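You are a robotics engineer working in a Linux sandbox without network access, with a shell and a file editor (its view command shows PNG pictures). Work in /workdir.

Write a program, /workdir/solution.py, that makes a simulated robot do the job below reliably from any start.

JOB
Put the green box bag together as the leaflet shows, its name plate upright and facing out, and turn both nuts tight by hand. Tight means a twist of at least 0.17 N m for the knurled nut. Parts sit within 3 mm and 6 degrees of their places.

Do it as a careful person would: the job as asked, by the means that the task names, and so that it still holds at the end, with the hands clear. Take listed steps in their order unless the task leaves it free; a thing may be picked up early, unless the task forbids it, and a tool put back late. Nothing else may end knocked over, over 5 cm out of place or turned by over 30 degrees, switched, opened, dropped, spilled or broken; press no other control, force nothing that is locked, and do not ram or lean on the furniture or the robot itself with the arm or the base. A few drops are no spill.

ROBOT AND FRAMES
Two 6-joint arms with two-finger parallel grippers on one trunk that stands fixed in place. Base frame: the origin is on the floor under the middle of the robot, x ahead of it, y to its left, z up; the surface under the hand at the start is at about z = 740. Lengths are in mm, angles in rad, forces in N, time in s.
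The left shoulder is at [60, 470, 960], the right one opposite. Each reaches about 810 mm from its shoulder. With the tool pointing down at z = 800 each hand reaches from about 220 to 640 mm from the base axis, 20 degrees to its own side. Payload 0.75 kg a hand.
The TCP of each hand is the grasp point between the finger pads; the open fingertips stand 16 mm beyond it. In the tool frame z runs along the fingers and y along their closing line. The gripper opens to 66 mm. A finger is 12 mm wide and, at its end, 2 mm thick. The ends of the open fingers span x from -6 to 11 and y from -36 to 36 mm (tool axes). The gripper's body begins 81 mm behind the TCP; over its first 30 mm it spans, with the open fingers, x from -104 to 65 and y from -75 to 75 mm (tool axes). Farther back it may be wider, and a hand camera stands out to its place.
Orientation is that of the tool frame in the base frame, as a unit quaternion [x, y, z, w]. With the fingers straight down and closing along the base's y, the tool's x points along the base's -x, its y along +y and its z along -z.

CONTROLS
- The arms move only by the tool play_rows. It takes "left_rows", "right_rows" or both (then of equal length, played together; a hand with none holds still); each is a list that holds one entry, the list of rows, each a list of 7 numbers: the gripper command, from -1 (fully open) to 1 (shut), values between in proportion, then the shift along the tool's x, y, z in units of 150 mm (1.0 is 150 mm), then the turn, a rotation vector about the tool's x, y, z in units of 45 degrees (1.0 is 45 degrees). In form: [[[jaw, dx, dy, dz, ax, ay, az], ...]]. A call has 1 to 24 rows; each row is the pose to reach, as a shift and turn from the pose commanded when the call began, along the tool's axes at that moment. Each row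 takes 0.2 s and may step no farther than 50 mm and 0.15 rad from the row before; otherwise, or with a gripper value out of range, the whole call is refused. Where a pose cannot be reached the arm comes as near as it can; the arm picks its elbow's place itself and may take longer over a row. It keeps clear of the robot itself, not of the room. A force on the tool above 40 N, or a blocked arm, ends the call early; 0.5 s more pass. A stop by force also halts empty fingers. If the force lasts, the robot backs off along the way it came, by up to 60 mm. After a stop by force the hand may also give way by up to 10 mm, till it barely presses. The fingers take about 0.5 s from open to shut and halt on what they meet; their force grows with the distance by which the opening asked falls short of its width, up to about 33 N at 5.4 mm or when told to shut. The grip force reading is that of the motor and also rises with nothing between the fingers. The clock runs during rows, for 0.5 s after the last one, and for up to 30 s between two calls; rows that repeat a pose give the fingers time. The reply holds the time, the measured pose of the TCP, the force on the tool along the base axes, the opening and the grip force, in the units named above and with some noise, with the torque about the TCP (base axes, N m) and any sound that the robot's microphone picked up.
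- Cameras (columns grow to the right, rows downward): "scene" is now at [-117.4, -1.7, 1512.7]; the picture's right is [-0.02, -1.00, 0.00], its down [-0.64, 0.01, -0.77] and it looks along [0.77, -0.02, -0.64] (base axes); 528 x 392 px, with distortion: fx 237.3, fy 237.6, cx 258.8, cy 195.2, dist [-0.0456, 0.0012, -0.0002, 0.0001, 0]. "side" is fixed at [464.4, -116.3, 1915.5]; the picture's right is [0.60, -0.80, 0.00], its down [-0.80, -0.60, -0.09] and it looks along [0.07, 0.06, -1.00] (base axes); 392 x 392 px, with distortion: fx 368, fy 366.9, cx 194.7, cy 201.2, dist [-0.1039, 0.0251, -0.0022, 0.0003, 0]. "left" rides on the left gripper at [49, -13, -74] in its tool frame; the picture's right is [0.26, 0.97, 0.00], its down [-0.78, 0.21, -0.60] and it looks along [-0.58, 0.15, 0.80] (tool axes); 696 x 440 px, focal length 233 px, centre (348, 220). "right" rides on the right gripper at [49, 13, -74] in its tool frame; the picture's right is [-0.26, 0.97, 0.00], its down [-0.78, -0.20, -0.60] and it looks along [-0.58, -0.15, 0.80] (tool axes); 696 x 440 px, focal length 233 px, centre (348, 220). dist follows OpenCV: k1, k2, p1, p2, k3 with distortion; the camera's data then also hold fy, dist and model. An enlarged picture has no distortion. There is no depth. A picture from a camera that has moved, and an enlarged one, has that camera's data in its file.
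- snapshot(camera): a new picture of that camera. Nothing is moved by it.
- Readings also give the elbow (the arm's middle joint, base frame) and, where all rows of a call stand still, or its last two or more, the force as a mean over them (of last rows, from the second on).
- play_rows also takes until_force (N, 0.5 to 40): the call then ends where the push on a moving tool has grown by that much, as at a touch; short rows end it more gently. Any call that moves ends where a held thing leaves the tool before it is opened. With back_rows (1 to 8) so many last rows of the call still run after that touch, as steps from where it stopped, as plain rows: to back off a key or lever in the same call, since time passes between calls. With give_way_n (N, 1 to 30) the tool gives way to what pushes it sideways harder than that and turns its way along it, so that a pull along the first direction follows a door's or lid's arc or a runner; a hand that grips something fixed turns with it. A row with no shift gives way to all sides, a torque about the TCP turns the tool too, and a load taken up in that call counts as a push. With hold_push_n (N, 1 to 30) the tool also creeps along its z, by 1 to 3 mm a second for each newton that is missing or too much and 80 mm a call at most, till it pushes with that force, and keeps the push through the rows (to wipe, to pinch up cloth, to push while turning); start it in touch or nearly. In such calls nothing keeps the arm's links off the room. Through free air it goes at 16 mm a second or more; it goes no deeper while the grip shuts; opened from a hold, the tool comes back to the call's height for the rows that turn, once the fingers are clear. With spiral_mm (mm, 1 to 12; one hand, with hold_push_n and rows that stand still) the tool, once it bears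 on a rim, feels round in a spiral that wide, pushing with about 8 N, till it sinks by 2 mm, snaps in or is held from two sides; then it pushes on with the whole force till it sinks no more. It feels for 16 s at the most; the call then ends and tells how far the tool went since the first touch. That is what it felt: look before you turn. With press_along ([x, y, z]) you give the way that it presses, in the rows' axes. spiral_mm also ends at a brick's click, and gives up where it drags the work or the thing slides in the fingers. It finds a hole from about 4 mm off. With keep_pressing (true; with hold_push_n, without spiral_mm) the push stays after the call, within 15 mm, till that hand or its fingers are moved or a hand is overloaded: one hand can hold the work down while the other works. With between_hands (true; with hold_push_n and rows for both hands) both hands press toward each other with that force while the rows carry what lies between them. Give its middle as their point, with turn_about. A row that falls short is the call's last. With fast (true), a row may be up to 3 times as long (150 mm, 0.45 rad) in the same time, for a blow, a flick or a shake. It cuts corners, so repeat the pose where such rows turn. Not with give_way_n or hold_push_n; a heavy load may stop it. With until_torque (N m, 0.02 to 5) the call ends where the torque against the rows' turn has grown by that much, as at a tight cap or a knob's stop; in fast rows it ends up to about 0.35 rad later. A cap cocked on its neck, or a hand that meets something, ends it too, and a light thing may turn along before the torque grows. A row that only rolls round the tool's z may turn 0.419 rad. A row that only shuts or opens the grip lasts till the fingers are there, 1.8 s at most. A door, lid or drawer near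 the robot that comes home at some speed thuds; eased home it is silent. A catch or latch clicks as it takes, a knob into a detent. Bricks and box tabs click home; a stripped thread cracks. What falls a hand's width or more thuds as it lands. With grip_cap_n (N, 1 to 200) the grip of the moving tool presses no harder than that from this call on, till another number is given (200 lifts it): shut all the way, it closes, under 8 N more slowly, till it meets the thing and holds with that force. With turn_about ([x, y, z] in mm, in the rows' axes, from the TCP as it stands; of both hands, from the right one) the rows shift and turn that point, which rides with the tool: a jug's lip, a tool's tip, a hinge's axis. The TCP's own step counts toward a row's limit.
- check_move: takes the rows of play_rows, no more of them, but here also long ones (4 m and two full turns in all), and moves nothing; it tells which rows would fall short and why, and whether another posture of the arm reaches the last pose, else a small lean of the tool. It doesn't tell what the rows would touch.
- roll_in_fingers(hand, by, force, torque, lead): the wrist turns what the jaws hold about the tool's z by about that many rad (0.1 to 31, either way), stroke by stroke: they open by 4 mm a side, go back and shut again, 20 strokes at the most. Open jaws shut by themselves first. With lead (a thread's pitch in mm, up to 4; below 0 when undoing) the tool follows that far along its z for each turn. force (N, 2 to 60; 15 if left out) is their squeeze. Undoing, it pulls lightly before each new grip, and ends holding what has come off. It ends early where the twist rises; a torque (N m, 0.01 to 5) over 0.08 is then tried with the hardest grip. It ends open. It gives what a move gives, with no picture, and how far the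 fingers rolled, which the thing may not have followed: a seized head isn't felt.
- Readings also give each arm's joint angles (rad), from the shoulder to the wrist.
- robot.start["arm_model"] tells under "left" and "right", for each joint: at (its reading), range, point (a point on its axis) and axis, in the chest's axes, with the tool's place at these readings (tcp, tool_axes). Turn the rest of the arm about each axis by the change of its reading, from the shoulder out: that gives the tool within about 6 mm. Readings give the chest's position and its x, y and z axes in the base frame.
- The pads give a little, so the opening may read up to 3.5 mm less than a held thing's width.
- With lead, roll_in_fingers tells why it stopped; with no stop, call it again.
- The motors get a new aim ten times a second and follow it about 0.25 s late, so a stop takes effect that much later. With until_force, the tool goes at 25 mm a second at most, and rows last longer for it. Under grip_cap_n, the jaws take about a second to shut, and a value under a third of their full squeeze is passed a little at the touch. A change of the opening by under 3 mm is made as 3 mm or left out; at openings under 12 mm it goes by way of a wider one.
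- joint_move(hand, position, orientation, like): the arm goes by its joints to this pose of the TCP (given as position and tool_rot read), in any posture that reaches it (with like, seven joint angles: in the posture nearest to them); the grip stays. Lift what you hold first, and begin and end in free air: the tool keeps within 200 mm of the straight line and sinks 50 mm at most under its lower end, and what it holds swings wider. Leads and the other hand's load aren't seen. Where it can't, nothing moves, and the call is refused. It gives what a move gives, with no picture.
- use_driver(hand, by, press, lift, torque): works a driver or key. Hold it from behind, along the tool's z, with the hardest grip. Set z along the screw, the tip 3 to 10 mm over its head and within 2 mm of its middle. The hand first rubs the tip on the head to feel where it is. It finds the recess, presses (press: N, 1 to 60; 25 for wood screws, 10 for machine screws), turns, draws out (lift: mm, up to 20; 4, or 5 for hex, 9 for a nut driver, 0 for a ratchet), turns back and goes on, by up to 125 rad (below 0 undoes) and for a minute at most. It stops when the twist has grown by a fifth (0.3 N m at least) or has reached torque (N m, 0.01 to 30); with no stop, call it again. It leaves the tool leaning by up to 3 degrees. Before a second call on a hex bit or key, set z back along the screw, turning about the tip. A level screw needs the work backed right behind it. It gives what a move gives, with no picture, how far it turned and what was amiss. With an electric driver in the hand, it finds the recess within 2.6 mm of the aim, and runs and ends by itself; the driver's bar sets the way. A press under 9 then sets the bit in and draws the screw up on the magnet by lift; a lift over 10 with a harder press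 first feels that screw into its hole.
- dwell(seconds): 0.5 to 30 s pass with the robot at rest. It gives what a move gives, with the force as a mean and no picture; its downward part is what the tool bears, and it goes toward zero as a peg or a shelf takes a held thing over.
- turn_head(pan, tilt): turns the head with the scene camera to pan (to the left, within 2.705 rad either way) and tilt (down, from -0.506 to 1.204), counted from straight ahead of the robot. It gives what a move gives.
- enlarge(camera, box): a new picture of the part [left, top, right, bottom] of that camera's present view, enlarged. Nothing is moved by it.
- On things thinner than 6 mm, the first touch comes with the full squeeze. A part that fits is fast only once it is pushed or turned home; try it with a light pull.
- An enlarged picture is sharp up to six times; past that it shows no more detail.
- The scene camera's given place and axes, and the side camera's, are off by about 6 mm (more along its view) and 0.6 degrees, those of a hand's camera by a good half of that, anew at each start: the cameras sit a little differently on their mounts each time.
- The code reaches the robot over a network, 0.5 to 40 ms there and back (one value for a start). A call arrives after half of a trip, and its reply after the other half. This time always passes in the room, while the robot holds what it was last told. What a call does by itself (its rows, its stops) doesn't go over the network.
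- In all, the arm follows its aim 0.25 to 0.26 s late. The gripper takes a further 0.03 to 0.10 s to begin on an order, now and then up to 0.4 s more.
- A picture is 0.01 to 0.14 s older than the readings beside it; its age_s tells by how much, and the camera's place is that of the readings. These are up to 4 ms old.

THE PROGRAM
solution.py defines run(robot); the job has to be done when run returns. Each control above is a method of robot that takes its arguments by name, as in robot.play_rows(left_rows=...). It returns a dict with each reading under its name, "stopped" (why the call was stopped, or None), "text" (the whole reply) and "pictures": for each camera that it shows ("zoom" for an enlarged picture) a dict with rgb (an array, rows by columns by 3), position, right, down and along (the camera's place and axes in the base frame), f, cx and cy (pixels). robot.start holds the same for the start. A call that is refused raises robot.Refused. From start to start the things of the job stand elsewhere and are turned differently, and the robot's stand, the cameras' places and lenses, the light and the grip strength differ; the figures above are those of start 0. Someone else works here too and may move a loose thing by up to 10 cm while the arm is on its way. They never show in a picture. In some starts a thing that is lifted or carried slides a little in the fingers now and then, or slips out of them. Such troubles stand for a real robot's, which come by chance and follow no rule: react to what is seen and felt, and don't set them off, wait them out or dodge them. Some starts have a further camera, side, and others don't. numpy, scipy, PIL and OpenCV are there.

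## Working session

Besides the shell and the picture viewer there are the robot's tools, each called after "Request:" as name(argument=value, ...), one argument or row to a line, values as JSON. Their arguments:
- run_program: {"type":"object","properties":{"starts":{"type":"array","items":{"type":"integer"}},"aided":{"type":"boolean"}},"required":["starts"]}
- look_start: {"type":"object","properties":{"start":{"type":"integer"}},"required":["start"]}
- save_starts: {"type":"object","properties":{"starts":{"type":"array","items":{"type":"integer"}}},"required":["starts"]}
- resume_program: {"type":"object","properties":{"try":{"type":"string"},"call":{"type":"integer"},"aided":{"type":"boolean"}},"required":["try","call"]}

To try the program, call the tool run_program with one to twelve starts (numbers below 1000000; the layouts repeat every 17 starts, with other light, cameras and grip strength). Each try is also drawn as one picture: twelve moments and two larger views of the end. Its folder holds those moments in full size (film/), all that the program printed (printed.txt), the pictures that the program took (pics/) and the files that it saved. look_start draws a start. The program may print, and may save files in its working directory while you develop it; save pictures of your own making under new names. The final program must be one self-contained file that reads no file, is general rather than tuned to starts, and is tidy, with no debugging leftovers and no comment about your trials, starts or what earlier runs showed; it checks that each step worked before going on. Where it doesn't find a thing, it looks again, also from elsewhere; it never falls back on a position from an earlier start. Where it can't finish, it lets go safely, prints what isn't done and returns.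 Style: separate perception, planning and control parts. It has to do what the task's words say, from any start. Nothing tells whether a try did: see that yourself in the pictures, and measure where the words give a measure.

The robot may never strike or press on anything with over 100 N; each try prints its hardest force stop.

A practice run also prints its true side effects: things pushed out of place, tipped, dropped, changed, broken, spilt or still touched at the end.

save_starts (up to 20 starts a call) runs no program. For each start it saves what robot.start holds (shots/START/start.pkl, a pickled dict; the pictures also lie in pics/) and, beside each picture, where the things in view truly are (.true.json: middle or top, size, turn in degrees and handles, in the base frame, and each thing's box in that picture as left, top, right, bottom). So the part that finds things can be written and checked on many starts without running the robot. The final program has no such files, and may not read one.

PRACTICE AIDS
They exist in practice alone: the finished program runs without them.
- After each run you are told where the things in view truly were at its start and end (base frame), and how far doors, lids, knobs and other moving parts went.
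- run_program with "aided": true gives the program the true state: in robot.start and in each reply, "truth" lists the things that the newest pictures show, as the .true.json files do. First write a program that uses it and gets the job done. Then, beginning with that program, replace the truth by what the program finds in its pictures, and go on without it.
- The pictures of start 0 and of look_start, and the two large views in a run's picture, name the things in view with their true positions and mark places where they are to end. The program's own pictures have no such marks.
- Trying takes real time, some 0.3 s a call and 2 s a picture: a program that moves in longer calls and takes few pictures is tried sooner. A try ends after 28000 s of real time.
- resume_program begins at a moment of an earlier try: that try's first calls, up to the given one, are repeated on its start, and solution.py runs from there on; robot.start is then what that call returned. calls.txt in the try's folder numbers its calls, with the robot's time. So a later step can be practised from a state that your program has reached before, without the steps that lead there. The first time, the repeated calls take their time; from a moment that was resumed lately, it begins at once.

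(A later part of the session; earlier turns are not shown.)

```bash
cd /workdir; cat src/l_hands.py; cat exp/gaplab.py
```

```text
# =============================================================================
# Control: what a hand does with a part
# =============================================================================

HOME = {hand: backward(hand, pose((200, 620 * side, 1050), pointing_down(0.3 * side))) for hand, side in SIDE.items()}
GENTLE_GRIP, TURNING_GRIP, FULL_GRIP = 9, 15, 200


class Hand:
    def __init__(self, link, world, eyes, name):
        self.link, self.world, self.eyes, self.name = link, world, eyes, name
        self.arm, self.part, self.grip = Arm(link, world, name), None, None

    def at_home(self):
        return np.abs(self.world.joints[self.name] - HOME[self.name]).max() < 0.1

    def park(self):
        if not self.at_home():
            self.arm.travel(self.world.tool_at(self.name, HOME[self.name]))
            self.arm.jump(HOME[self.name])

    def tool_for(self, place):
        """The tool's pose that has the held part at a place."""
        return place @ self.world.relative(self.part, self.name)

    def underside(self):
        """The held part's lower corners, in the tool frame."""
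        shape = kind_of(self.part).shape
        return apply(self.world.relative(self.name, self.part), box(*zip(shape.low[:2], shape.high[:2]), (0,)))

    def slip(self):
        """How far (mm, rad) the held part is from where the grip has it."""
        step = step_between(self.grip.tool @ pose(PAD), self.world.relative(self.part, self.name) @ pose(PAD))
        return norm(step[:3]), norm(step[3:])

    def present_grip(self):
        return self.grip.slid_to(self.world.relative(self.part, self.name))

    def see(self, name, also=()):
        if name not in self.eyes.look(self.name, [name], also=also):
            raise Setback(f"the {self.name} hand doesn't see the {name}")

    def holds(self, grip):
        return max(grip.width - 4.5 - 10 * grip.pinch.soft, 1) < self.arm.gap < grip.width + 2.5

    def is_empty(self):
        return self.arm.gap <= 1

    def check_hold(self):
        if self.is_empty():
            raise Setback(f"the {self.part} has slipped out of the {self.name} hand")
        if self.slip()[1] > 20 * DEG:
            raise Setback(f"the {self.part} isn't held the way that was planned")

    def _check_load(self):
        """Tells whether the held part's pose can be trusted. The bag is too big for the holding hand to see."""
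        trusted = self.is_empty() or self.part == "bag" or bool(self.eyes.look(self.name, [self.part]))
        self.check_hold()
        return trusted

    def _lift(self):
        """How high a part is lifted before it goes anywhere; the bag droops in the fingers."""
        return LIFT + (22 if self.part == "bag" else 4)

    def _note_hold(self, part, grip):
        """The pads have centred the part and squared it up."""
        frame = self.world.relative(self.name, part) @ grip.pinch.frame
        across = frame[:3, 1] * np.sign(frame[1, 1])
        squared = pose(frame[:3, 3] * [1, 0, 1], turn(np.cross(across, Y)) @ frame[:3, :3])
        self.part, self.grip = part, grip
        self.world.put(part, squared @ inverse(grip.pinch.frame), np.full(6, 1e-3), self.name)
        self.world.shake(part, np.array([1.2, 0.4, 1.0, 0.015, 0.025, 0.015]), self.arm.tool @ pose(PAD))
        if part == "lining":
            self.world.shapes[part] = squashed_lining(grip.pinch, self.arm.gap)

    def _watch(self, part, planned):
        """Makes sure that a part is still about where it was planned for."""
        if not self.eyes.look(self.name, [part]):
            self.world.miss(part)
            raise Setback(f"the {self.name} hand doesn't see the {part}")
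        step = step_between(planned, self.world.place(part))
        if norm(step[:3]) > 12 or norm(step[3:]) > 20 * DEG:
            raise Setback(f"the {part} isn't where it was")

    def _reach_round(self, part, grip):
        """Brings the open fingers round a part by sight; returns the tool's pose there."""
        world, arm, planned = self.world, self.arm, self.world.place(part)

        def tool(back=0.0):
            return backed(gripping_pose(kind_of(part).shape, world.place(part), grip), back)

        stand_off, along = tool(grip.depth + STAND_OFF), tool()[:3, 2]
        arm.open_to(WIDEST if Surroundings(world, self.name).finger_room(stand_off, WIDEST) > 6 else grip.opening)
        arm.travel(stand_off)
        self._watch(part, planned)
        arm.open_to(grip.opening)
        for _ in range(3):
            arm.settle(tool(grip.depth + 4), FINGER_TIP[:4], along, 0.8)
            self._watch(part, planned)
            miss = arm.miss(tool(grip.depth + 4), FINGER_TIP[:4], along)[0]
            if miss < 1.2:
                break
        if miss > 3:
            raise Setback(f"the {self.name} hand doesn't get to the {part}")
        arm.sink(tool())
        return tool()

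    def take(self, part, grip):
        tool = self._reach_round(part, grip)
        self.arm.shut(GENTLE_GRIP if grip.pinch.soft else FULL_GRIP)
        if not self.holds(grip):
            self.arm.open_to(grip.opening)
            self.withdraw(part)
            self.world.lose(part)
            raise Setback(f"the {self.name} hand gets no proper hold of the {part}")
        self._note_hold(part, grip)
        self.arm.line(raised(tool, self._lift()), pace=6)
        self._check_load()

    def release(self, opening):
        self.arm.open_to(opening)
        self.world.shapes[self.part], self.part = kind_of(self.part).shape, None

    def withdraw(self, part):
        """Rises until the fingers are clear of a part; a finger that is under it is drawn out first."""
        shape = kind_of(part).shape
        if abs(self.arm.tool[2, 1]) > 0.25:
            depth = depth_in(shape, self.world.relative(part, self.name), self.arm.gap)
            self.arm.line(backed(self.arm.tool, depth + 15))
        top = apply(self.world.place(part), shape.hull)[:, 2].max()
        tips = apply(self.arm.tool, fingertips(self.arm.gap))[:, 2].min()
        self.arm.line(raised(self.arm.tool, max(top - tips, 0) + 20))
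        self.arm.open_to(WIDEST)

    def set_down(self, goal):
        """Lowers the held part onto the table, by feel alone if it isn't seen in the fingers. Unless it stands upright
        there, it has to be looked for anew."""
        world, part = self.world, self.part
        self.arm.travel(self.tool_for(raised(goal, self._lift())))
        if self._check_load():
            with suppress(Bump):
                self.arm.settle(self.tool_for(raised(goal, self._lift() - 25)), self.underside(), -UP, 2.0, tries=4)
        self.arm.lower(self.tool_for(raised(goal, -1.5)))
        place = world.place(part)
        self.release(self.grip.parting)
        if is_upright(goal):
            place = pose((*place[:2, 3], TABLE), rot_z(yaw_of(place)))
        world.put(part, place, spread(2.5, 0.1, 0.1, 1.5))
        self.withdraw(part)
        if not is_upright(goal) or not self.eyes.look(self.name, [part]):
            world.lose(part)

    def _point_at(self, tool):
        """Brings the shut fingertips to just above a pose."""
        self.arm.shut(GENTLE_GRIP)
        self.arm.travel(raised(tool, 45))
        self.arm.settle(raised(tool, 25), FINGER_TIP[:4], -UP, 1.0, tries=5)
        self.arm.sink(raised(tool, 5))

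    def press_on(self, part, force):
        """Presses on a part's top, and stays there."""
        touch = pressing_pose(self.world, self.name, part, apply(self.world.place(part), fit_of(part).top))
        if not touch.hand:
            raise Setback(f"the {self.name} hand has no room to press on the {part}")
        self._point_at(touch.goal)
        if not self.arm.press(force, touch.goal[2, 3]):
            raise Setback(f"the {self.name} hand doesn't meet the {part}")

    def push(self, part, tool, way):
        """Pushes or draws a part over the table with shut fingertips. Where it ends has to be looked for."""
        self._point_at(tool)
        self.arm.rise(-5, 3)
        self.arm.move_by(way, 5)
        self.arm.move_by(45 * UP - 8 * unit(way), 8)
        self.world.lose(part)
        self.arm.open_to(WIDEST)
        self.park()

    def drag(self, part, grip, way):
        """Draws the bag over the table by a part that sits on its studs."""
        self._reach_round(part, grip)
        self.arm.shut(FULL_GRIP)
        start = self.arm.tool[:2, 3]
        if self.holds(grip):
            with suppress(Setback):
                self.arm.move_by(way + 2 * UP, 5)
        self.world.put("bag", shift(*self.arm.tool[:2, 3] - start) @ self.world.place("bag"), spread(4, 0.1, 0.1, 3))
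        self.arm.open_to(grip.parting)
        self.withdraw(part)
        self.park()

    def steady_bag(self, nut):
        """Takes hold of the bag by its handle, on the side that is far from a nut."""
        cost, tool = steadying_pose(self.world, self.name, nut)
        if cost == np.inf:
            raise Setback(f"the {self.name} hand has no room to hold the bag")
        aim = inverse(self.world.place("handle")) @ tool
        self.arm.open_to(WIDEST)
        self.arm.travel(raised(tool, 50))
        self.see("handle", also=["bag"])
        self.arm.settle(raised(self.world.place("handle") @ aim, 12), FINGER_TIP[:4], -UP, 1.0, tries=5)
        self.arm.sink(self.world.place("handle") @ aim)
        self.arm.shut(GENTLE_GRIP)
        if not 8 < self.arm.gap < 17:
            raise Setback(f"the {self.name} hand has no proper hold of the handle")

    def back_off(self):
        """After a setback: gets clear of things. A part that has left the fingers counts as lost."""
        if self.part:
            self.arm.let_fingers_settle()
            if not self.is_empty():
                return self.arm.get_clear()
            self.world.lose(self.part)
            self.release(8.0)
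        elif self.arm.opening == 0 and not self.is_empty():
            self.arm.open_to(self.arm.gap + 12)
        self.park()
        self.arm.open_to(WIDEST)


# =============================================================================
# Control: putting a part in
# =============================================================================

class Insertion:
    """Brings the part that a hand holds to its seat."""

    def __init__(self, hand, turned):
        self.hand, self.arm, self.world, self.eyes = hand, hand.arm, hand.world, hand.eyes
        self.part, self.fit, self.turned = hand.part, fit_of(hand.part), turned

    def tool(self, height):
        return self.hand.tool_for(raised(seat_of(self.world, self.part), height) @ self.turned)

    def height(self):
        """How far the held part is above its seat."""
        return apply(inverse(seat_of(self.world, self.part)) @ self.arm.tool, self.hand.underside())[:, 2].mean()

    def _look(self):
        """Measures the held part and what it goes into; returns what was seen."""
        shape = kind_of(self.part).shape
        mouth = apply(raised(seat_of(self.world, self.part), self.fit.entry),
                      box(*zip(shape.low[:2] - 15, shape.high[:2] + 15), (0,)))
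        points = np.vstack([self.eyes.outline([self.part]), mouth])
        names = list(dict.fromkeys(["bag", *self.fit.hosts, self.part]))
        return self.eyes.look_twice(self.hand.name, names, points)

    def sight(self):
        self.hand.check_hold()
        seen = self._look()
        self.hand.check_hold()
        if "bag" not in seen:
            self.world.miss("bag")
        if not {self.part, "bag"} <= seen:
            raise Setback(f"the {self.part} and the bag are not both in sight")

    def line_up(self, stages):
        """Brings the held part to the first of some tool poses by sight, coming in toward the second."""
        for _ in range(4):
            start, end = stages()[:2]
            along = unit(step_between(start, end)[:3])
            self.arm.settle(start, self.hand.underside(), along, 0.6)
            self.sight()
            across, short = self.arm.miss(stages()[0], self.hand.underside(), along)
            if across < 0.9 and short < 1.6:
                break
        if across > 3:
            raise Setback(f"the {self.part} can't be lined up with its place")

    def after_touch(self, swing=0.015):
        self.world.shake("bag", spread(0.8, 0, 0, 0.3))
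        self.world.shake(self.part, np.array([0.3, 0.1, 0.3, 0.005, swing, 0.005]), self.arm.tool @ pose(PAD))

    def _stages(self, corner):
        seat = seat_of(self.world, self.part)
        return [self.hand.tool_for(seat @ stage) for stage in lead_in(self.part, self.turned, corner)]

    def _steadiness(self, corner):
        """A stroke is steadiest when the shoulder keeps sinking and the elbow is well bent."""
        first, last = (self.world.joints_for(self.hand.name, tool) for tool in self._stages(corner)[:2])
        return (np.clip((last[1] - first[1]) / 0.01, -1, 0.5) + 2 * min(first[2], 1.0)
                + 20 * min(room_in_joints(first), room_in_joints(last), 0.05))

    def _sinks_to(self, tool, pace, slack):
        self.arm.line(tool, pace=pace)
        corners = self.hand.underside()
        return (apply(self.arm.tool, corners) - apply(tool, corners))[:, 2].mean() < slack

    def _engage(self):
        """Brings the part a little way in; tells whether it went."""
        corner = max(box(BOTH, BOTH, (0,))[:, :2], key=self._steadiness)
        self.line_up(lambda: self._stages(corner))
        went = all(self._sinks_to(tool, 1.5, 4.0) for tool in self._stages(corner)[1:])
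        self.after_touch()
        if went:
            self.sight()
        return went and self.height() < lead_in(self.part, self.turned, corner)[-1][2, 3] + 4.5

    def _slide_home(self):
        """Takes the part down as far as the fingers have room; tells whether it went."""
        last = Planner(self.world, self.part).release_height(self.hand.name, self.tool(0), self.hand.grip.parting)
        last = self.fit.entry / 3 if last is None else last
        heights = np.arange(last, max(self.fit.entry - 25, last + 1), 22)[::-1]
        return all(self._sinks_to(self.tool(height), 5, 6.0) for height in heights)

    def _draw_back(self):
        """A part that has caught on something may have swung in the fingers, so it is shown to the scene camera."""
        self.after_touch(swing=0.05)
        clear = self.tool(self.fit.entry + 15)
        self.arm.line(clear, showing_pose(self.world, self.hand.name, self.part, clear))

    def run(self):
        hand = self.hand
        self.arm.travel(self.tool(self.fit.entry + 20))
        for _ in range(4):
            self.sight()
            if self._engage() and self._slide_home():
                hand.release(hand.grip.parting)
                self.world.put(self.part, SEATS[self.part], spread(0.7, 1.5, 0.7, 0.5), "bag")
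                return hand.withdraw(self.part)
            self._draw_back()
        raise Setback(f"the {self.part} doesn't go in")


# =============================================================================
# Control: the nuts
# =============================================================================

STROKE, NUT_OPENING = 5.6, 37.0
STROKE_SINKS = THREAD_PITCH * STROKE / (2 * np.pi)
SNUG, ENOUGH_TWIST, TIGHT = 0.08, 0.22, 0.34  # N m as read, of which about 0.03 is the wrist's own friction


def wound_back(world, hand, tool):
    """The turn about the upright that puts the wrist, with the tool pointing down, at the start of a stroke."""
    return pose(axes=rot_z(STROKE / 2 - SIDE[hand] * world.joints_for(hand, tool)[5]))


class ThreadStart(Insertion):
    """Sets the nut that a hand holds on its stud, and gives it its first turn. A light grip softens the jolt that the
    bag gets as the thread catches."""

    def _takes(self):
        self.arm.shut(GENTLE_GRIP)
        self.line_up(lambda: [self.tool(self.fit.entry + 3), self.tool(0)])
        self.arm.line(self.tool(self.fit.entry - 4), pace=1.5)
        turned = self.height() < self.fit.entry - 0.3 and self.arm.roll(STROKE, STROKE_SINKS, until_torque=SNUG)
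        self.after_touch()
        self.hand.check_hold()
        return turned and {self.part, "bag"} <= self._look() and self.height() < self.fit.entry - 1.3

    def run(self):
        self.turned = self.turned @ wound_back(self.world, self.hand.name, self.tool(0))
        self.arm.travel(self.tool(self.fit.entry + 20))
        for _ in range(3):
            self.sight()
            if self._takes():
                height = self.height()
                self.arm.rise(3)
                self.hand.release(NUT_OPENING)
                return self.world.put(self.part, raised(SEATS[self.part], height), spread(0.3, 1, 0.3, 0.1), "bag")
            self.arm.shut(FULL_GRIP)
            self.arm.roll(self.arm.rolled_to(-STROKE / 2), -STROKE_SINKS)
            self.arm.line(self.tool(self.fit.entry + 15))
        raise Setback(f"the thread doesn't take the {self.part}")


class NutTurning:
    """Turns a nut that is on its stud."""

    def __init__(self, hand, nut):
        self.hand, self.nut, self.arm, self.world = hand, nut, hand.arm, hand.world
        self.light, self.firm = (Grip(kind_of(nut).shape, kind_of(nut).pinches[0], 0.0, False, on_axis)
                                 for on_axis in (True, False))

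    def _tool(self, grip):
        place = self.world.place(self.nut)
        return place @ wound_back(self.world, self.hand.name, place @ grip.tool) @ grip.tool

    def _look(self):
        """Brass hardly shows on brass; the nut's place also follows from the parts round it."""
        self.world.shake("bag", spread(1.5, 0, 0, 0.7))
        near = [self.nut.replace("nut", "washer"), "handle", "rim"]
        if not self.hand.eyes.look(self.hand.name, [self.nut], also=near):
            self.hand.see("bag")

    def _get_round(self, grip):
        """Brings the open fingers down round the nut."""
        self.arm.open_to(NUT_OPENING)
        self.arm.settle(raised(self._tool(grip), 22), FINGER_TIP[:4], -UP, 1.0)
        self.arm.sink(self._tool(grip))

    def come(self):
        if self.hand.at_home():
            self.arm.travel(raised(self._tool(self.firm), 45))
            self._look()
            self._get_round(self.firm)

    def _take_anew(self, grip, force, aside, deeper):
        """Opens, winds the wrist back, and takes the nut by its knurl, within so much aside and so much deeper."""
        self.arm.open_to(NUT_OPENING)
        self.arm.roll(self.arm.rolled_to(-STROKE / 2), step=0.41)
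        for attempt in range(4):
            self._look()
            x, y, z = (inverse(self.arm.tool) @ self._tool(grip))[:3, 3]
            if abs(x) < aside + 0.5 * attempt and abs(y) < 3.5 and -deeper < z < 2.5:
                self.arm.shut(force)
                break
            self._get_round(grip)
        if not self.hand.holds(grip):
            self.world.miss(self.nut)
            raise Setback(f"the {self.hand.name} hand gets no proper hold of the {self.nut}")

    def _let_go(self):
        self.arm.open_to(NUT_OPENING)
        self.hand.withdraw(self.nut)

    def run_down(self):
        """Turns the nut lightly, stroke by stroke, until it bears on its washer."""
        self.come()
        for _ in range(12):
            self._take_anew(self.light, TURNING_GRIP, 3.0, 5.5)
            free = self.arm.roll(STROKE, STROKE_SINKS, until_torque=SNUG)
            self.world.local[self.nut] = raised(self.world.local[self.nut], -STROKE_SINKS * (1 if free else 0.5))
            self.world.shake(self.nut, spread(0, 0.4, 0, 0))
            if not free and self.world.local[self.nut][2, 3] < SEATS[self.nut][2, 3] + 2.8:
                return self._let_go()
        raise Setback(f"the {self.nut} doesn't run down")

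    def _turn_firmly(self):
        """Turns on in small steps until the nut is tight or the fingers slip; returns the twists on the way."""
        self._take_anew(self.firm, FULL_GRIP, 1.3, 3.8)
        twists, turned = [0.0], 0.0
        while turned < 1.2 and twists[-1] < TIGHT and (max(twists) < ENOUGH_TWIST or twists[-1] > max(twists) - 0.1):
            step = 0.035 if twists[-1] > 0.13 else 0.07
            self.arm.roll(step)
            twists, turned = twists + [self.arm.twist], turned + step
        self.arm.unwind()
        return np.array(twists)

    def tighten(self):
        """The twist may rise and fall before the nut is home, so only a high one is believed at once. A grip that is
        too weak for that has to give enough twist several times over."""
        stalls = 0
        for _ in range(14):
            twists = self._turn_firmly()
            stalls = stalls + 1 if (twists[1:] + twists[:-1]).max() / 2 >= ENOUGH_TWIST else 0
            if twists[-1] >= TIGHT or stalls == 4:
                return self._let_go()
        raise Setback(f"the {self.nut} doesn't get tight")

_trace(Hand,'drag',lambda s,a,r:f"{s.name} {a[0]} {a[2].round()} bag {_pl(s.world.place('bag'))}")
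def _run(robot):
    robot.start=dict(robot.start,pictures={c:robot.snapshot(camera=c)['pictures'][c] for c in HANDS})
    job=Job(robot);w=job.world;names=list(SEATS)
    for n in names[:6]: w.put(n,SEATS[n],spread(.7,.7,.7,.5),'bag')
    job.eyes.unread.clear();w.upset.add('handle');w.last_place['handle']=raised(WORK_PLACE,140)
    job.survey()
    for n in names[6:8]:
        if not job.persist(job.fit,n): print('Not done:',n);return
    P=job._planner('bag');print('DRAG2',job._drag_bag([np.array([40,s*180.,0]) for s in BOTH]+[np.array([5,s*140.,0]) for s in BOTH]))
    print('Done' if job.persist(job.fit,names[8]) else 'Not done')
```

```bash
cd /workdir; cat src/h_eyes.py; cat src/f_world.py
```

```text
# =============================================================================
# Perception: taking pictures and keeping the world up to date
# =============================================================================

# How a thing may have moved unseen: a swing round the closing line of the fingers, and a doubt.
SLIDES = [(0.0, spread(3, 0, 0, 2)), (0.0, spread(18, 0, 0, 10))]
SLIPS = [(0.0, np.array([1.5, 0.3, 1.5, 0.02, 0.04, 0.02]))] + [
    (swing * DEG, np.array([5, 0.5, 5, 0.03, 0.15, 0.03])) for swing in (0, 22, -22, 44, -44, 66, -66, 88, -88)]


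class Eyes:
    def __init__(self, link, world, pictures):
        self.link, self.world = link, world
        self.whole = {camera: Picture(camera, pictures[camera]) for camera in ("scene", *HANDS)}
        self.unread = {"plate"}

    def picture(self, camera, points=None, margin=8.0):
        """A new picture, enlarged as far as the points and a margin (mm) round them allow."""
        whole = self.whole[camera]
        eye = self.world.place(whole.camera)
        low, size = np.zeros(2), whole.size
        if points is not None:
            depth = apply(inverse(eye), points)[:, 2]
            pixels = whole.pixels(eye, points)
            seen = (depth > 20) & whole.holds(pixels, -60)
            if seen.any():
                border = (margin * whole.f / depth[seen])[:, None]
                corners = np.clip([(pixels[seen] - border).min(0), (pixels[seen] + border).max(0)], 0, whole.size)
                size = whole.size * np.clip(((corners[1] - corners[0]) / whole.size).max(), 1 / 6, 1)
                low = np.clip(corners.mean(0) - size / 2, 0, whole.size - size)
        if size[0] > 0.9 * whole.size[0]:
            data = self.link.call("snapshot", camera=camera)["pictures"][camera]
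        else:
            data = self.link.call("enlarge", camera=camera, box=np.r_[low, low + size].tolist())["pictures"]["zoom"]
        return Picture(camera, data, self.world.readings())

    def table_pictures(self):
        return [self.picture("scene", np.vstack([box((215, 790), ys, (TABLE,)), box((760,), ys, (TABLE + 90,))]), 0)
                for ys in ((-20, 520), (-520, 20))]

    def outline(self, names):
        return np.vstack([apply(place, shape.cloud) for shape, place in self.world.bodies(names)])

    # --- things whose place is known ------------------------------------------------------------------------

    def _track(self, picture, name, witness=None, witnessed=0.0):
        """Measures a thing; returns the share of its edges that are there, or 0 if it isn't seen. If it doesn't fit
        well where it was, it may have slid: on the table, or in the fingers. A fit that leaves most of the thing hidden
        doesn't prove that, nor one that falls short of the share that another picture has just witnessed."""
        world, parent = self.world, self.world.parent[name]
        if parent in HANDS:
            slides, about = SLIPS, world.place(parent) @ pose(PAD)
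        else:
            slides, about = () if parent == "bag" else SLIDES, pose(world.place(name)[:3, 3])
        spins = kind_of(name).is_round and abs(world.place(name)[:3, 2] @ about[:3, 2]) > 0.9
        proves_swing = 0.87 if name in NUTS else 0.72  # a nut is nearly a ball
        start = world.snapshot()
        share = world.measure(picture, name)
        if share is None:
            return 0.0
        best, explained = (share, world.snapshot()), share * world.edges(picture, name).extent
        for swing, slide in slides:
            if best[0] > (0.68 if swing else 0.8):
                break
            world.restore(start)
            world.local[name] = pose(PAD, rot_y(swing)) @ pose(-PAD) @ world.local[name]
            world.shake(parent if parent in STOCK else name, slide * [1, 1, 1, 1, 1, not spins], about)
            wider = world.measure(picture, name) or 0.0
            least = max(best[0] + 0.08, proves_swing if swing else 0.72 if best[0] >= ENOUGH_EDGES else 0.63)
            if wider > least and wider * world.edges(picture, name).extent > 0.65 * explained:
                if witnessed < 0.75 or (world.measure(witness, name) or 0.0) > witnessed - 0.1:
                    best = wider, world.snapshot()
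        world.restore(best[1])
        return best[0] if best[0] >= ENOUGH_EDGES else 0.0

    def _read(self, picture, name):
        """Tells which way round a part is from what its face shows, unless that is settled."""
        if name in self.unread:
            flip, settled = READERS[name](picture, self.world, name)
            if flip is not None:
                self.world.flip(name, flip)
            if settled:
                self.unread.remove(name)

    def _read_anew(self, name, pictures):
        if name in READERS:
            self.unread.add(name)
        for picture in pictures[::-1]:
            with self.world.as_in(picture):
                self._read(picture, name)

    def _sight(self, camera, names, points, witness=None, witnessed=None):
        """Takes a picture of some points and measures things in it; returns it, and the shares of those seen."""
        doubt = max(np.sqrt(np.trace(self.world.doubt(camera + " camera", name)[:3, :3])) for name in names)
        picture = self.picture(camera, points, 6 + 3 * doubt)
        shares = {name: self._track(picture, name, witness, (witnessed or {}).get(name, 0.0)) for name in names}
        seen = {name: share for name, share in shares.items() if share}
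        for name in seen:
            self._read(picture, name)
        return picture, seen

    def look(self, camera, names, also=()):
        """Measures the things, and in passing some more, in one picture; returns those that were seen."""
        picture, seen = self._sight(camera, names, self.outline(names))
        return {*seen, *(name for name in also if (self.world.measure(picture, name) or 0) >= ENOUGH_EDGES)}

    def look_twice(self, hand, names, points):
        """Measures the things with the scene camera and with a hand's; returns those that either has seen."""
        picture, seen = self._sight("scene", names, points)
        return {*seen, *self._sight(hand, names, points, picture, seen)[1]}

    def height_in_bag(self, name, picture):
        """How far above its seat a picture shows a part; None if it doesn't show it there."""
        world = self.world
        with world.as_in(picture):
            self._track(picture, "bag")
            saved = world.snapshot()
            for up, tilt in ((1.5, 0.7), (9, 2)):
                world.put(name, SEATS[name], spread(0.7, up, tilt, 0.5), "bag")
                share, height = world.measure(picture, name) or 0.0, world.local[name][2, 3] - SEATS[name][2, 3]
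                if share > 0.65 and -3 < height < fit_of(name).entry:
                    self._read_anew(name, [picture])
                    return height
        world.restore(saved)
        return None

    # --- things that stand somewhere on the table -----------------------------------------------------------

    def _confirm(self, camera, name, place):
        """Takes a closer picture of a guess, and keeps it if the edges bear it out."""
        world, saved = self.world, self.world.snapshot()
        world.put(name, place, spread(4, 0.1, 0.1, 0.1 if kind_of(name).is_round else 3))
        telling = list(world.load_of(name)) if name in STOCK else []
        if self.look(camera, [*telling, name]) & set(telling or [name]):
            return True
        world.restore(saved)
        return False

    def _search_leaflet(self, pictures):
        """The leaflet is told by the colours of its drawings, so the big things of these colours have to be known."""
        world = self.world
        if all(world.knows(name) for name in ("bag", "rim", "handle")):
            overview, facing = Overview(pictures, world, world.things()), np.arange(-120, -59, 2) * DEG
            for score, place in overview.matches([(world.shapes["leaflet"], np.eye(4))], facing, most=1):
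                if score > 0.45:
                    world.put("leaflet", place, spread(4, 0.1, 0.1, 2))

    def _search(self, camera, pictures):
        """Searches some pictures of the table for all that isn't known and should be standing upright. Washers and
        nuts come last, with the leaflet blanked out: its drawings could pass for them."""
        world = self.world
        for name in sorted(THINGS, key=lambda one: kind_of(one).is_round):
            if world.knows(name) or world.in_bag(name) or name in world.upset:
                continue
            if name != "leaflet":
                blanked = [thing for thing in world.things() if thing != "leaflet" or kind_of(name).is_round]
                overview = Overview(pictures, world, blanked)
                any(self._confirm(camera, name, place) for place in guesses(overview, name, world.load_of(name)))
            elif camera == "scene":
                self._search_leaflet(pictures)

    def _gone(self, pictures, name):
        """The bag is checked by its edges, the mirror (which has no colour of its own) only from close by."""
        if name == "bag":
            return not self.look("scene", [name])
        others = [thing for thing in self.world.things() if thing not in (name, *self.world.load_of(name))]
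        return name != "mirror" and Overview(pictures, self.world, others).score(self.world.bodies([name])) < 0.22

    def review_table(self):
        """Looks over the table with the scene camera, and searches for what has moved or is missing."""
        world, pictures = self.world, self.table_pictures()
        gone = [name for name in world.things() if world.parent[name] in (None, *STOCK) and self._gone(pictures, name)]
        for name in {world.parent[name] or name for name in gone}:
            world.forget(name)
        self._search("scene", pictures)

    def look_about(self, hand):
        """Measures all that a hand's camera shows, which also teaches the arm's errors, and searches for the rest."""
        picture = self.picture(hand)
        for name in [hand, *self.world.things()]:
            if name not in (*STOCK, "leaflet"):
                self.world.measure(picture, name)
        self._search(hand, [picture])
        return picture

    # --- things that may lie anyhow -------------------------------------------------------------------------

    def _pose_search(self, name, pictures):
        views = []
        for picture in pictures:
            with self.world.as_in(picture):
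                views.append(Evidence(picture, self.world))
        return PoseSearch(name, views, apply(self.world.last_place[name], kind_of(name).shape.middle))

    def likely_spots(self, name, pictures):
        """Where the middle of a lost part may be, the likeliest first."""
        search = self._pose_search(name, pictures)
        places = search.best(3, by_middle=True)
        scores = search.score(places, 1.2)
        return search.middles(places[scores > max(0.4 * scores.max(), 0.05)])

    def _fit_guess(self, name, pictures):
        """Fits a part to some pictures; returns the mean share of its edges that are there, and what else speaks
        for the fit: that it explains many edges, and that it cuts into nothing."""
        world, shares, extent, signs = self.world, [], 1.0, 0.0
        for picture in pictures[::-1]:
            with world.as_in(picture):
                share = world.measure(picture, name)
                if share is not None:
                    shares, extent = shares + [share], extent + share * world.edges(picture, name).extent
                signs += 0.15 * hole_shows(picture, world, name) if name in NUTS else 0.0
        others = self.outline([thing for thing in world.things() if thing != name] or [name])
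        overlap = -kind_of(name).shape.distance(apply(inverse(world.place(name)), others), -2.0) - 2
        return np.mean(shares or [0.0]), signs + 0.15 * np.log(extent) - 0.05 * overlap

    def identify(self, name, pictures, least):
        """Makes out how a lost part lies from some close pictures; keeps the best fit if it is at least so good."""
        world, search = self.world, self._pose_search(name, pictures)
        start = world.snapshot()
        best = -np.inf, 0.0, start
        for place, doubt, favour in search.guesses():
            world.restore(start)
            world.put(name, place, np.full(6, 1e-3))
            world.shake(name, doubt, pose(search.middles(place)))
            fit, signs = self._fit_guess(name, pictures)
            merit = fit + signs + favour + 0.2 * search.score(world.place(name)) / len(pictures) + 0.02 * place[2, 2]
            best = max(best, (merit, fit, world.snapshot()), key=lambda one: one[0])
        world.restore(best[2] if best[1] >= least else start)
        if world.knows(name):
            world.upset.discard(name)
            self._choose_flip(name, pictures)
            self._bed(name)
        return world.knows(name)

    def _bed(self, name):
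        """A part that is found nearly flat on the table lies right on it."""
        place, shape = self.world.place(name), kind_of(name).shape
        faces = np.vstack([place[:3, :3].T, -place[:3, :3].T])
        top = faces[faces[:, 2].argmax()]
        flat = on_table(shape, nudged(place, np.r_[0, 0, 0, np.cross(top, UP)]))
        if top[2] > np.cos(3.5 * DEG) and abs(apply(flat, shape.middle)[2] - apply(place, shape.middle)[2]) < 3:
            self.world.know(name, flat, spread(50, 0.3, 0.5, 50))

    def _choose_flip(self, name, pictures):
        """A flat part likely lies the way round that is nearest to how it was; its face may tell better."""
        world, kind = self.world, kind_of(name)
        if kind.is_flat:
            changes = inverse(world.last_place[name]) @ world.place(name) @ kind.flips
            likeness = np.trace(changes[:, :3, :3], axis1=1, axis2=2) + 2 * changes[:, 2, 2]
            world.flip(name, kind.flips[np.argmax(likeness - norm(changes[:, :3, 3]) / 60)])
        self._read_anew(name, pictures)


# =============================================================================
# Perception: where everything is, and how surely
# =============================================================================

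ENOUGH_EDGES = 0.55


def spread(across, up, tilt, yaw):
    """Six standard deviations of a pose, from mm and degrees."""
    return np.array([across, across, up, tilt * DEG, tilt * DEG, yaw * DEG])


def lever(offset):
    """Carries a step over to a point that lies this far from the one it was told for."""
    result = np.eye(6)
    result[:3, 3:] = -skew(offset)
    return result


def in_axes(place):
    return np.kron(np.eye(2), place[:3, :3])


class World:
    """A Kalman filter over a tree of frames. Hands ride on arms whose errors are learnt as it goes, cameras on
    hands, and things stand on the table (None), ride on a hand, or sit on a stand or in the bag."""

    ARM_ERRORS = np.r_[[0.025] * 6, 5, 5, 5, 0.001, 0.0015, 0.004, 0.004]  # joint zeros, base shift, sag
    TOOL_WOBBLE = spread(0.35, 0.35, 0.12, 0.1)
    PICTURE_ERROR = spread(0.1, 0.15, 0.12, 0.08)

    def __init__(self, scene_camera):
        frames = (*HANDS, "left camera", "right camera", "scene camera", *THINGS)
        arm = len(self.ARM_ERRORS)
        self.arm_slot = {hand: slice(k * arm, (k + 1) * arm) for k, hand in enumerate(HANDS)}
        self.slot = {name: slice(2 * arm + 6 * k, 2 * arm + 6 * k + 6) for k, name in enumerate(frames)}
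        self.covariance = np.diag(np.r_[self.ARM_ERRORS, self.ARM_ERRORS, np.zeros(6 * len(frames))] ** 2)
        self.errors = {hand: np.zeros(arm) for hand in HANDS}
        self.parent, self.local, self.joints, self.gap = {}, {}, {}, {}
        self.missed, self.upset = set(), set()
        self.last_place = {name: pose((*WORK_AREA.mean(0), TABLE)) for name in THINGS}
        self.shapes = {name: kind_of(name).shape for name in THINGS} | {hand: OPEN_FINGERS for hand in HANDS}
        self.put("scene camera", scene_camera, spread(6, 6, 0.6, 0.6))
        for hand in HANDS:
            self.put(hand, np.eye(4), self.TOOL_WOBBLE)
            self.put(hand + " camera", camera_mount(hand), spread(2.8, 2.8, 0.3, 0.3), hand)
        for stand, stock in STOCK.items():
            for part, offset in stock.items():
                self.put(part, offset, spread(1.0, 0.2, 0.7, 0.7), stand)

    # --- the tree -------------------------------------------------------------------------------------------

    def put(self, name, local, doubt, parent=None):
        """Starts afresh with a frame."""
        slot = self.slot[name]
        self.parent[name], self.local[name] = parent, local
        self.covariance[slot, :] = self.covariance[:, slot] = 0
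        self.covariance[slot, slot] = np.diag(doubt ** 2)

    def forget(self, name):
        if self.knows(name):
            self.last_place[name] = self.place(name)
        self.local.pop(name, None)

    def lose(self, name):
        """A thing may have fallen, and may lie anyhow."""
        self.forget(name)
        self.upset.add(name)

    def miss(self, name):
        """A thing isn't seen where it was. The first time, it or its stand has likely just been shifted."""
        if name in self.missed:
            self.lose(name)
        elif not self.in_bag(name):
            self.forget(self.parent[name] or name)
        self.missed.add(name)

    def flip(self, name, flip):
        """A thing turns out to lie another way round than was thought."""
        change = np.eye(len(self.covariance))
        change[self.slot[name], self.slot[name]] = lever(self.local[name][:3, :3] @ flip[:3, 3])
        self.local[name], self.covariance = self.local[name] @ flip, change @ self.covariance @ change.T

    def swap(self, a, b):
        """Two like things on the table change names."""
        order = np.arange(len(self.covariance))
        order[self.slot[a]], order[self.slot[b]] = order[self.slot[b]].copy(), order[self.slot[a]].copy()
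        self.covariance = self.covariance[np.ix_(order, order)]
        self.local[a], self.local[b] = self.local[b], self.local[a]

    def knows(self, name):
        return name is None or (name in self.local and self.knows(self.parent[name]))

    def things(self):
        return [name for name in THINGS if self.knows(name)]

    def load_of(self, name):
        """The parts that a thing carries, and where; also while its own place isn't known."""
        return {part: self.local[part] for part in SEATS if part in self.local and self.parent[part] == name}

    def in_bag(self, name):
        return name in self.load_of("bag")

    def riding_on(self, frame):
        """The things that move with a frame."""
        own = [name for name in THINGS if name in self.local and self.parent[name] == frame]
        return own + [name for child in own for name in self.riding_on(child)]

    def _true_joints(self, hand, q):
        errors = self.errors[hand]
        return q + errors[:6] + np.r_[0, errors[9:], 0] * weight_on_joints(hand, q)

    def _base(self, name):
        """The pose of what a frame rides on."""
        if name in HANDS:
            return pose(self.errors[name][6:9]) @ forward(name, self._true_joints(name, self.joints[name]))
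        return np.eye(4) if self.parent[name] is None else self.place(self.parent[name])

    def place(self, name):
        if name not in self.local:
            raise Setback(f"the place of the {name} isn't known")
        return self._base(name) @ self.local[name]

    def relative(self, frame, name):
        return inverse(self.place(frame)) @ self.place(name)

    def joints_for(self, hand, tool):
        """What the joints read when the tool is truly at this pose."""
        true = backward(hand, pose(-self.errors[hand][6:9]) @ tool @ inverse(self.local[hand]))
        return 2 * true - self._true_joints(hand, true)

    def tool_at(self, hand, q):
        return pose(self.errors[hand][6:9]) @ forward(hand, self._true_joints(hand, q)) @ self.local[hand]

    def _slope(self, name, point):
        """How a point riding on a frame shifts and turns with the filter's state."""
        rows = np.zeros((6, len(self.covariance)))
        while name is not None:
            rows[:, self.slot[name]] = lever(point - self.place(name)[:3, 3]) @ in_axes(self._base(name))
            if name in HANDS:
                q = self.joints[name]
                joints = jacobian(name, self._true_joints(name, q), point)
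                rows[:, self.arm_slot[name]] = np.c_[joints, np.eye(6, 3), (joints * weight_on_joints(name, q))[:, 1:5]]
            name = self.parent[name]
        return rows

    def _relative_slope(self, frame, name):
        origin = self.place(name)[:3, 3]
        return self._slope(name, origin) - self._slope(frame, origin)

    def doubt(self, frame, name):
        """The covariance of a thing's pose as against a frame, in base axes."""
        rows = self._relative_slope(frame, name)
        return rows @ self.covariance @ rows.T

    def attach(self, name, parent):
        """From now on the thing moves with another frame."""
        place, rows = self.place(name), self._relative_slope(parent, name)
        self.parent[name] = parent
        base = self._base(name)
        self.local[name] = inverse(base) @ place
        change = np.eye(len(self.covariance))
        change[self.slot[name]] = in_axes(base).T @ rows
        self.covariance = change @ self.covariance @ change.T

    def shake(self, name, doubt, about=None):
        """A thing may have moved by about this much, in the axes and round the origin of a pose (else its own)."""
        place = self.place(name)
        about = place if about is None else about
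        rows = in_axes(self._base(name)).T @ lever(place[:3, 3] - about[:3, 3]) @ in_axes(about)
        self.covariance[self.slot[name], self.slot[name]] += rows * doubt ** 2 @ rows.T

    def _move(self, state):
        self.errors = {hand: self.errors[hand] + state[self.arm_slot[hand]] for hand in HANDS}
        self.local = {name: nudged(local, state[self.slot[name]]) for name, local in self.local.items()}

    def know(self, name, place, doubt):
        """Takes in that a thing is at a place, within a doubt."""
        rows = self._slope(name, self.place(name)[:3, 3])
        gain = self.covariance @ rows.T @ np.linalg.inv(rows @ self.covariance @ rows.T + np.diag(doubt ** 2))
        self._move(gain @ step_between(self.place(name), place))
        self.covariance -= gain @ rows @ self.covariance

    def read(self, hand, q, gap):
        """New readings. What the arm's model leaves unexplained changes as the arm moves."""
        keep = np.exp(-norm(q - self.joints.get(hand, q)) / 0.6)
        slot = self.slot[hand]
        self.joints[hand], self.gap[hand] = q, gap
        self.local[hand] = nudged(np.eye(4), keep * step_between(np.eye(4), self.local[hand]))
        self.covariance[slot, :] *= keep
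        self.covariance[:, slot] *= keep
        self.covariance[slot, slot] += np.diag((1 - keep ** 2) * self.TOOL_WOBBLE ** 2)

    def readings(self):
        return dict(self.joints), dict(self.gap)

    @contextmanager
    def as_in(self, picture):
        """The arms as they were when a picture was taken."""
        now, (self.joints, self.gap) = self.readings(), picture.readings
        try:
            yield
        finally:
            self.joints, self.gap = now

    def snapshot(self):
        return dict(self.errors), dict(self.local), dict(self.parent), self.covariance.copy()

    def restore(self, saved):
        self.errors, self.local, self.parent = (dict(part) for part in saved[:3])
        self.covariance = saved[3].copy()

    # --- measuring ------------------------------------------------------------------------------------------

    def bodies(self, names):
        return [(self.shapes[name], self.place(name)) for name in names]

    def in_the_way(self, camera, name):
        """All that may hide a thing from a camera, or lie behind it."""
        bodies = self.bodies([thing for thing in self.things() if thing != name]) + [(BASE_PLATE, np.eye(4))]
        if self.knows("bag") and not (name == "lining" and self.in_bag(name)):
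            bodies.append((SHADE, self.place("bag")))
        for hand in HANDS:
            tool = self.place(hand)
            if name != hand:
                bodies += finger_bodies(tool, self.gap[hand])
            if camera != hand + " camera":
                bodies += arm_bodies(hand, self.joints[hand], tool)
        return bodies

    def edges(self, picture, name, extra=np.zeros(6)):
        bodies = [(self.shapes[name], nudged(self.place(name), extra))] + self.in_the_way(picture.camera, name)
        return Edges(picture, self.place(picture.camera), bodies)

    def measure(self, picture, name):
        """Fits a thing (or a hand's open fingers) to a picture, and keeps the result if enough of its edges are
        there. Returns that share, or None if too little of the thing is in view."""
        saved, rows = self.snapshot(), self._relative_slope(picture.camera, name)
        prior = rows @ self.covariance @ rows.T + np.diag(self.PICTURE_ERROR ** 2)
        information, step = np.linalg.inv(prior), np.zeros(6)
        gain = self.covariance @ rows.T @ information
        edges = self.edges(picture, name)
        if len(edges) < 25:
            return None
        doubt = np.median(edges.doubt(prior))
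        for width in [None] * (int(doubt > 0.8) + int(doubt > 8)) + [2.5, 1.5, 1.0]:
            if width is None:
                step = step + edges.search(prior, -information @ step)
            else:
                change, told, share = edges.refine(prior, -information @ step, width)
                step = step + change
            self.restore(saved)
            self._move(gain @ step)
            edges = self.edges(picture, name, step - rows @ gain @ step)
            if len(edges) < 15:
                share = 0.0
                break
        if share < ENOUGH_EDGES:
            self.restore(saved)
            return share
        rows = self._relative_slope(picture.camera, name)
        prior = rows @ self.covariance @ rows.T + np.diag(self.PICTURE_ERROR ** 2)
        gain = self.covariance @ rows.T @ np.linalg.inv(prior)
        self.covariance -= gain @ (prior - np.linalg.inv(np.linalg.inv(prior) + told)) @ gain.T
        self.covariance = (self.covariance + self.covariance.T) / 2
        return share
```

```bash
cd /workdir; grep -v '^   m' runs/067_start705/log.txt | cut -c1-260 | head -50; cat v.py; ls runs/067_start705/pics | wc -l
```

```text
 review_table c6-17 5s  unknown ['holder', 'handle', 'leaflet']
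== survey c4-39 9s () t=732 clock 1112.7 
 review_table c39-42 1s ho26 re39 wa100 wa100 nu88 nu90 unknown ['handle', 'leaflet']
 height_in_bag c42-43 0s handle None
 likely_spots c56-56 3s handle near [264.  12. 880.] [[191.0, 4.0, 764.0], [161.0, -72.0, 774.0], [130.0, -27.0, 791.0]]
 identify c71-71 4s handle False  unread set() m1.88 e0.78 t95 | m1.74 e0.67 t94 | m1.65 e0.58 t95
 identify c82-82 3s handle False  unread set() m1.66 e0.63 t95 | m1.56 e0.57 t98 | m1.54 e0.55 t83
 identify c94-94 3s handle True [227.   4. 758.] tilt 92 yaw -89 unread set() m1.90 e0.88 t92 | m1.90 e0.88 t92 | m1.89 e0.87 t92
 push c94-94 6s handle None None 
Setback: the left hand doesn't see the rim
 review_table c103-109 3s ho19 re36 ha37 wa100 wa100 nu87 nu91 unknown ['holder']
 push c109-109 6s handle None None 
Setback: the left hand doesn't see the rim
 review_table c118-127 5s re36 ha36 wa100 wa100 nu87 nu91 le58 unknown ['bag', 'holder', 'lining', 'divider 1', 'divider 2', 'mirror', 'plate', 'rim']
 likely_spots c173-173 2s bag near [269.  -0. 740.] [[269.0, -2.0, 815.0], [212.0, -7.0, 781.0], [304.0, 16.0, 782.0]]
 identify c188-188 5s bag False  unread set() m1.58 e0.43 t9 | m1.53 e0.39 t12 | m1.46 e0.34 t12
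 identify c200-200 6s bag False  unread set() m1.46 e0.35 t12 | m1.28 e0.24 t0 | m1.25 e0.33 t22
 identify c212-212 5s bag False  unread set() m1.54 e0.41 t12 | m1.50 e0.38 t10 | m1.49 e0.38 t0
 identify c216-216 7s bag False  unread set() m1.50 e0.34 t12 | m1.43 e0.41 t3 | m1.39 e0.40 t3
 identify c220-220 6s bag False  unread set() m1.40 e0.30 t6 | m1.39 e0.39 t6 | m1.34 e0.27 t0
 identify c224-224 7s bag False  unread set() m1.56 e0.40 t0 | m1.50 e0.35 t11 | m1.47 e0.33 t0
 likely_spots c255-255 5s bag near [269.  -0. 740.] [[265.0, 7.0, 813.0]]
 identify c268-268 5s bag False  unread set() m1.59 e0.43 t9 | m1.43 e0.32 t11 | m1.32 e0.25 t0
 identify c272-272 8s bag False  unread set() m1.53 e0.36 t12 | m1.52 e0.36 t11 | m1.51 e0.35 t0
Setback: the bag isn't found
 review_table c274-279 3s ho22 re37 ha50 wa100 wa100 nu88 nu89 le61 unknown ['bag', 'lining', 'divider 1', 'divider 2', 'mirror', 'plate', 'rim']
 likely_spots c321-321 2s bag near [269.  -0. 740.] [[268.0, -2.0, 812.0], [211.0, -4.0, 781.0]]
 identify c335-335 6s bag False  unread set() m1.53 e0.39 t11 | m1.47 e0.35 t12 | m1.38 e0.28 t0
 identify c347-347 5s bag False  unread set() m1.57 e0.44 t10 | m1.47 e0.36 t12 | m1.25 e0.21 t0
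 identify c351-351 7s bag False  unread set() m1.56 e0.38 t11 | m1.51 e0.35 t12 | m1.40 e0.32 t0
 identify c355-355 6s bag False  unread set() m1.42 e0.31 t9 | m1.37 e0.28 t5 | m1.35 e0.26 t0
 likely_spots c383-383 5s bag near [269.  -0. 740.] [[267.0, -0.0, 823.0]]
 identify c396-396 5s bag False  unread set() m1.58 e0.43 t13 | m1.58 e0.43 t11 | m1.48 e0.43 t8
 identify c400-400 7s bag False  unread set() m1.58 e0.40 t12 | m1.53 e0.40 t7 | m1.45 e0.31 t1
Setback: the bag isn't found
 review_table c402-407 3s ho25 re36 ha50 wa100 wa100 nu87 nu90 le62 unknown ['bag', 'lining', 'divider 1', 'divider 2', 'mirror', 'plate', 'rim']
 likely_spots c449-449 1s bag near [269.  -0. 740.] [[259.0, -0.0, 811.0], [301.0, 7.0, 780.0], [258.0, 58.0, 815.0]]
 identify c464-464 5s bag False  unread set() m1.52 e0.40 t9 | m1.51 e0.38 t13 | m1.46 e0.34 t13
 identify c476-476 5s bag False  unread set() m1.55 e0.42 t10 | m1.52 e0.40 t0 | m1.44 e0.34 t12
 identify c488-488 4s bag False  unread set() m1.58 e0.45 t10 | m1.49 e0.37 t13 | m1.34 e0.41 t11
 identify c492-492 6s bag False  unread set() m1.51 e0.35 t12 | m1.48 e0.33 t13 | m1.40 e0.28 t0
 identify c496-496 6s bag False  unread set() m1.52 e0.38 t2 | m1.51 e0.36 t11 | m1.47 e0.32 t0
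 identify c500-500 6s bag False  unread set() m1.58 e0.42 t12 | m1.40 e0.30 t0 | m1.36 e0.33 t18
 likely_spots c526-526 5s bag near [269.  -0. 740.] [[258.0, 3.0, 814.0]]
 identify c539-539 5s bag False  unread set() m1.58 e0.43 t12 | m1.46 e0.34 t12 | m1.32 e0.39 t7
 identify c543-543 7s bag False  unread set() m1.53 e0.36 t12 | m1.49 e0.37 t4 | m1.49 e0.33 t12
Setback: the bag isn't found
 review_table c545-550 3s ho26 re37 ha51 wa100 wa100 nu85 nu90 le61 unknown ['bag', 'lining', 'divider 1', 'divider 2', 'mirror', 'plate', 'rim']
 likely_spots c592-592 2s bag near [269.  -0. 740.] [[255.0, -0.0, 809.0], [300.0, 4.0, 781.0]]
 identify c606-606 5s bag False  unread set() m1.46 e0.34 t13 | m1.44 e0.33 t13 | m1.43 e0.32 t0
# v.py RUN cols scale m12 c34 ...   (m: measurement overlay after; b: before; c: plain picture at call)
from dev import *
load_src(globals(),'i');R=Run(sys.argv[1],globals());sc=float(sys.argv[3]);ims=[]
for a in sys.argv[4:]:
    n=int(a[1:])
    if a[0]=='c': ims.append(overlay(R.world(0),R.picture(n),[],sc,text=a))
    elif a[0]=='a':
        c=R.meas[n]['call'];ms=[k for k,M in enumerate(R.meas) if M['call']==c];ims.append(R.show(ms[-1],sc,True,[R.meas[k]['name'] for k in ms]))
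    else: ims.append(R.show(n,sc,a[0]=='m'))
sheet(ims,cols=int(sys.argv[2]))
782
```

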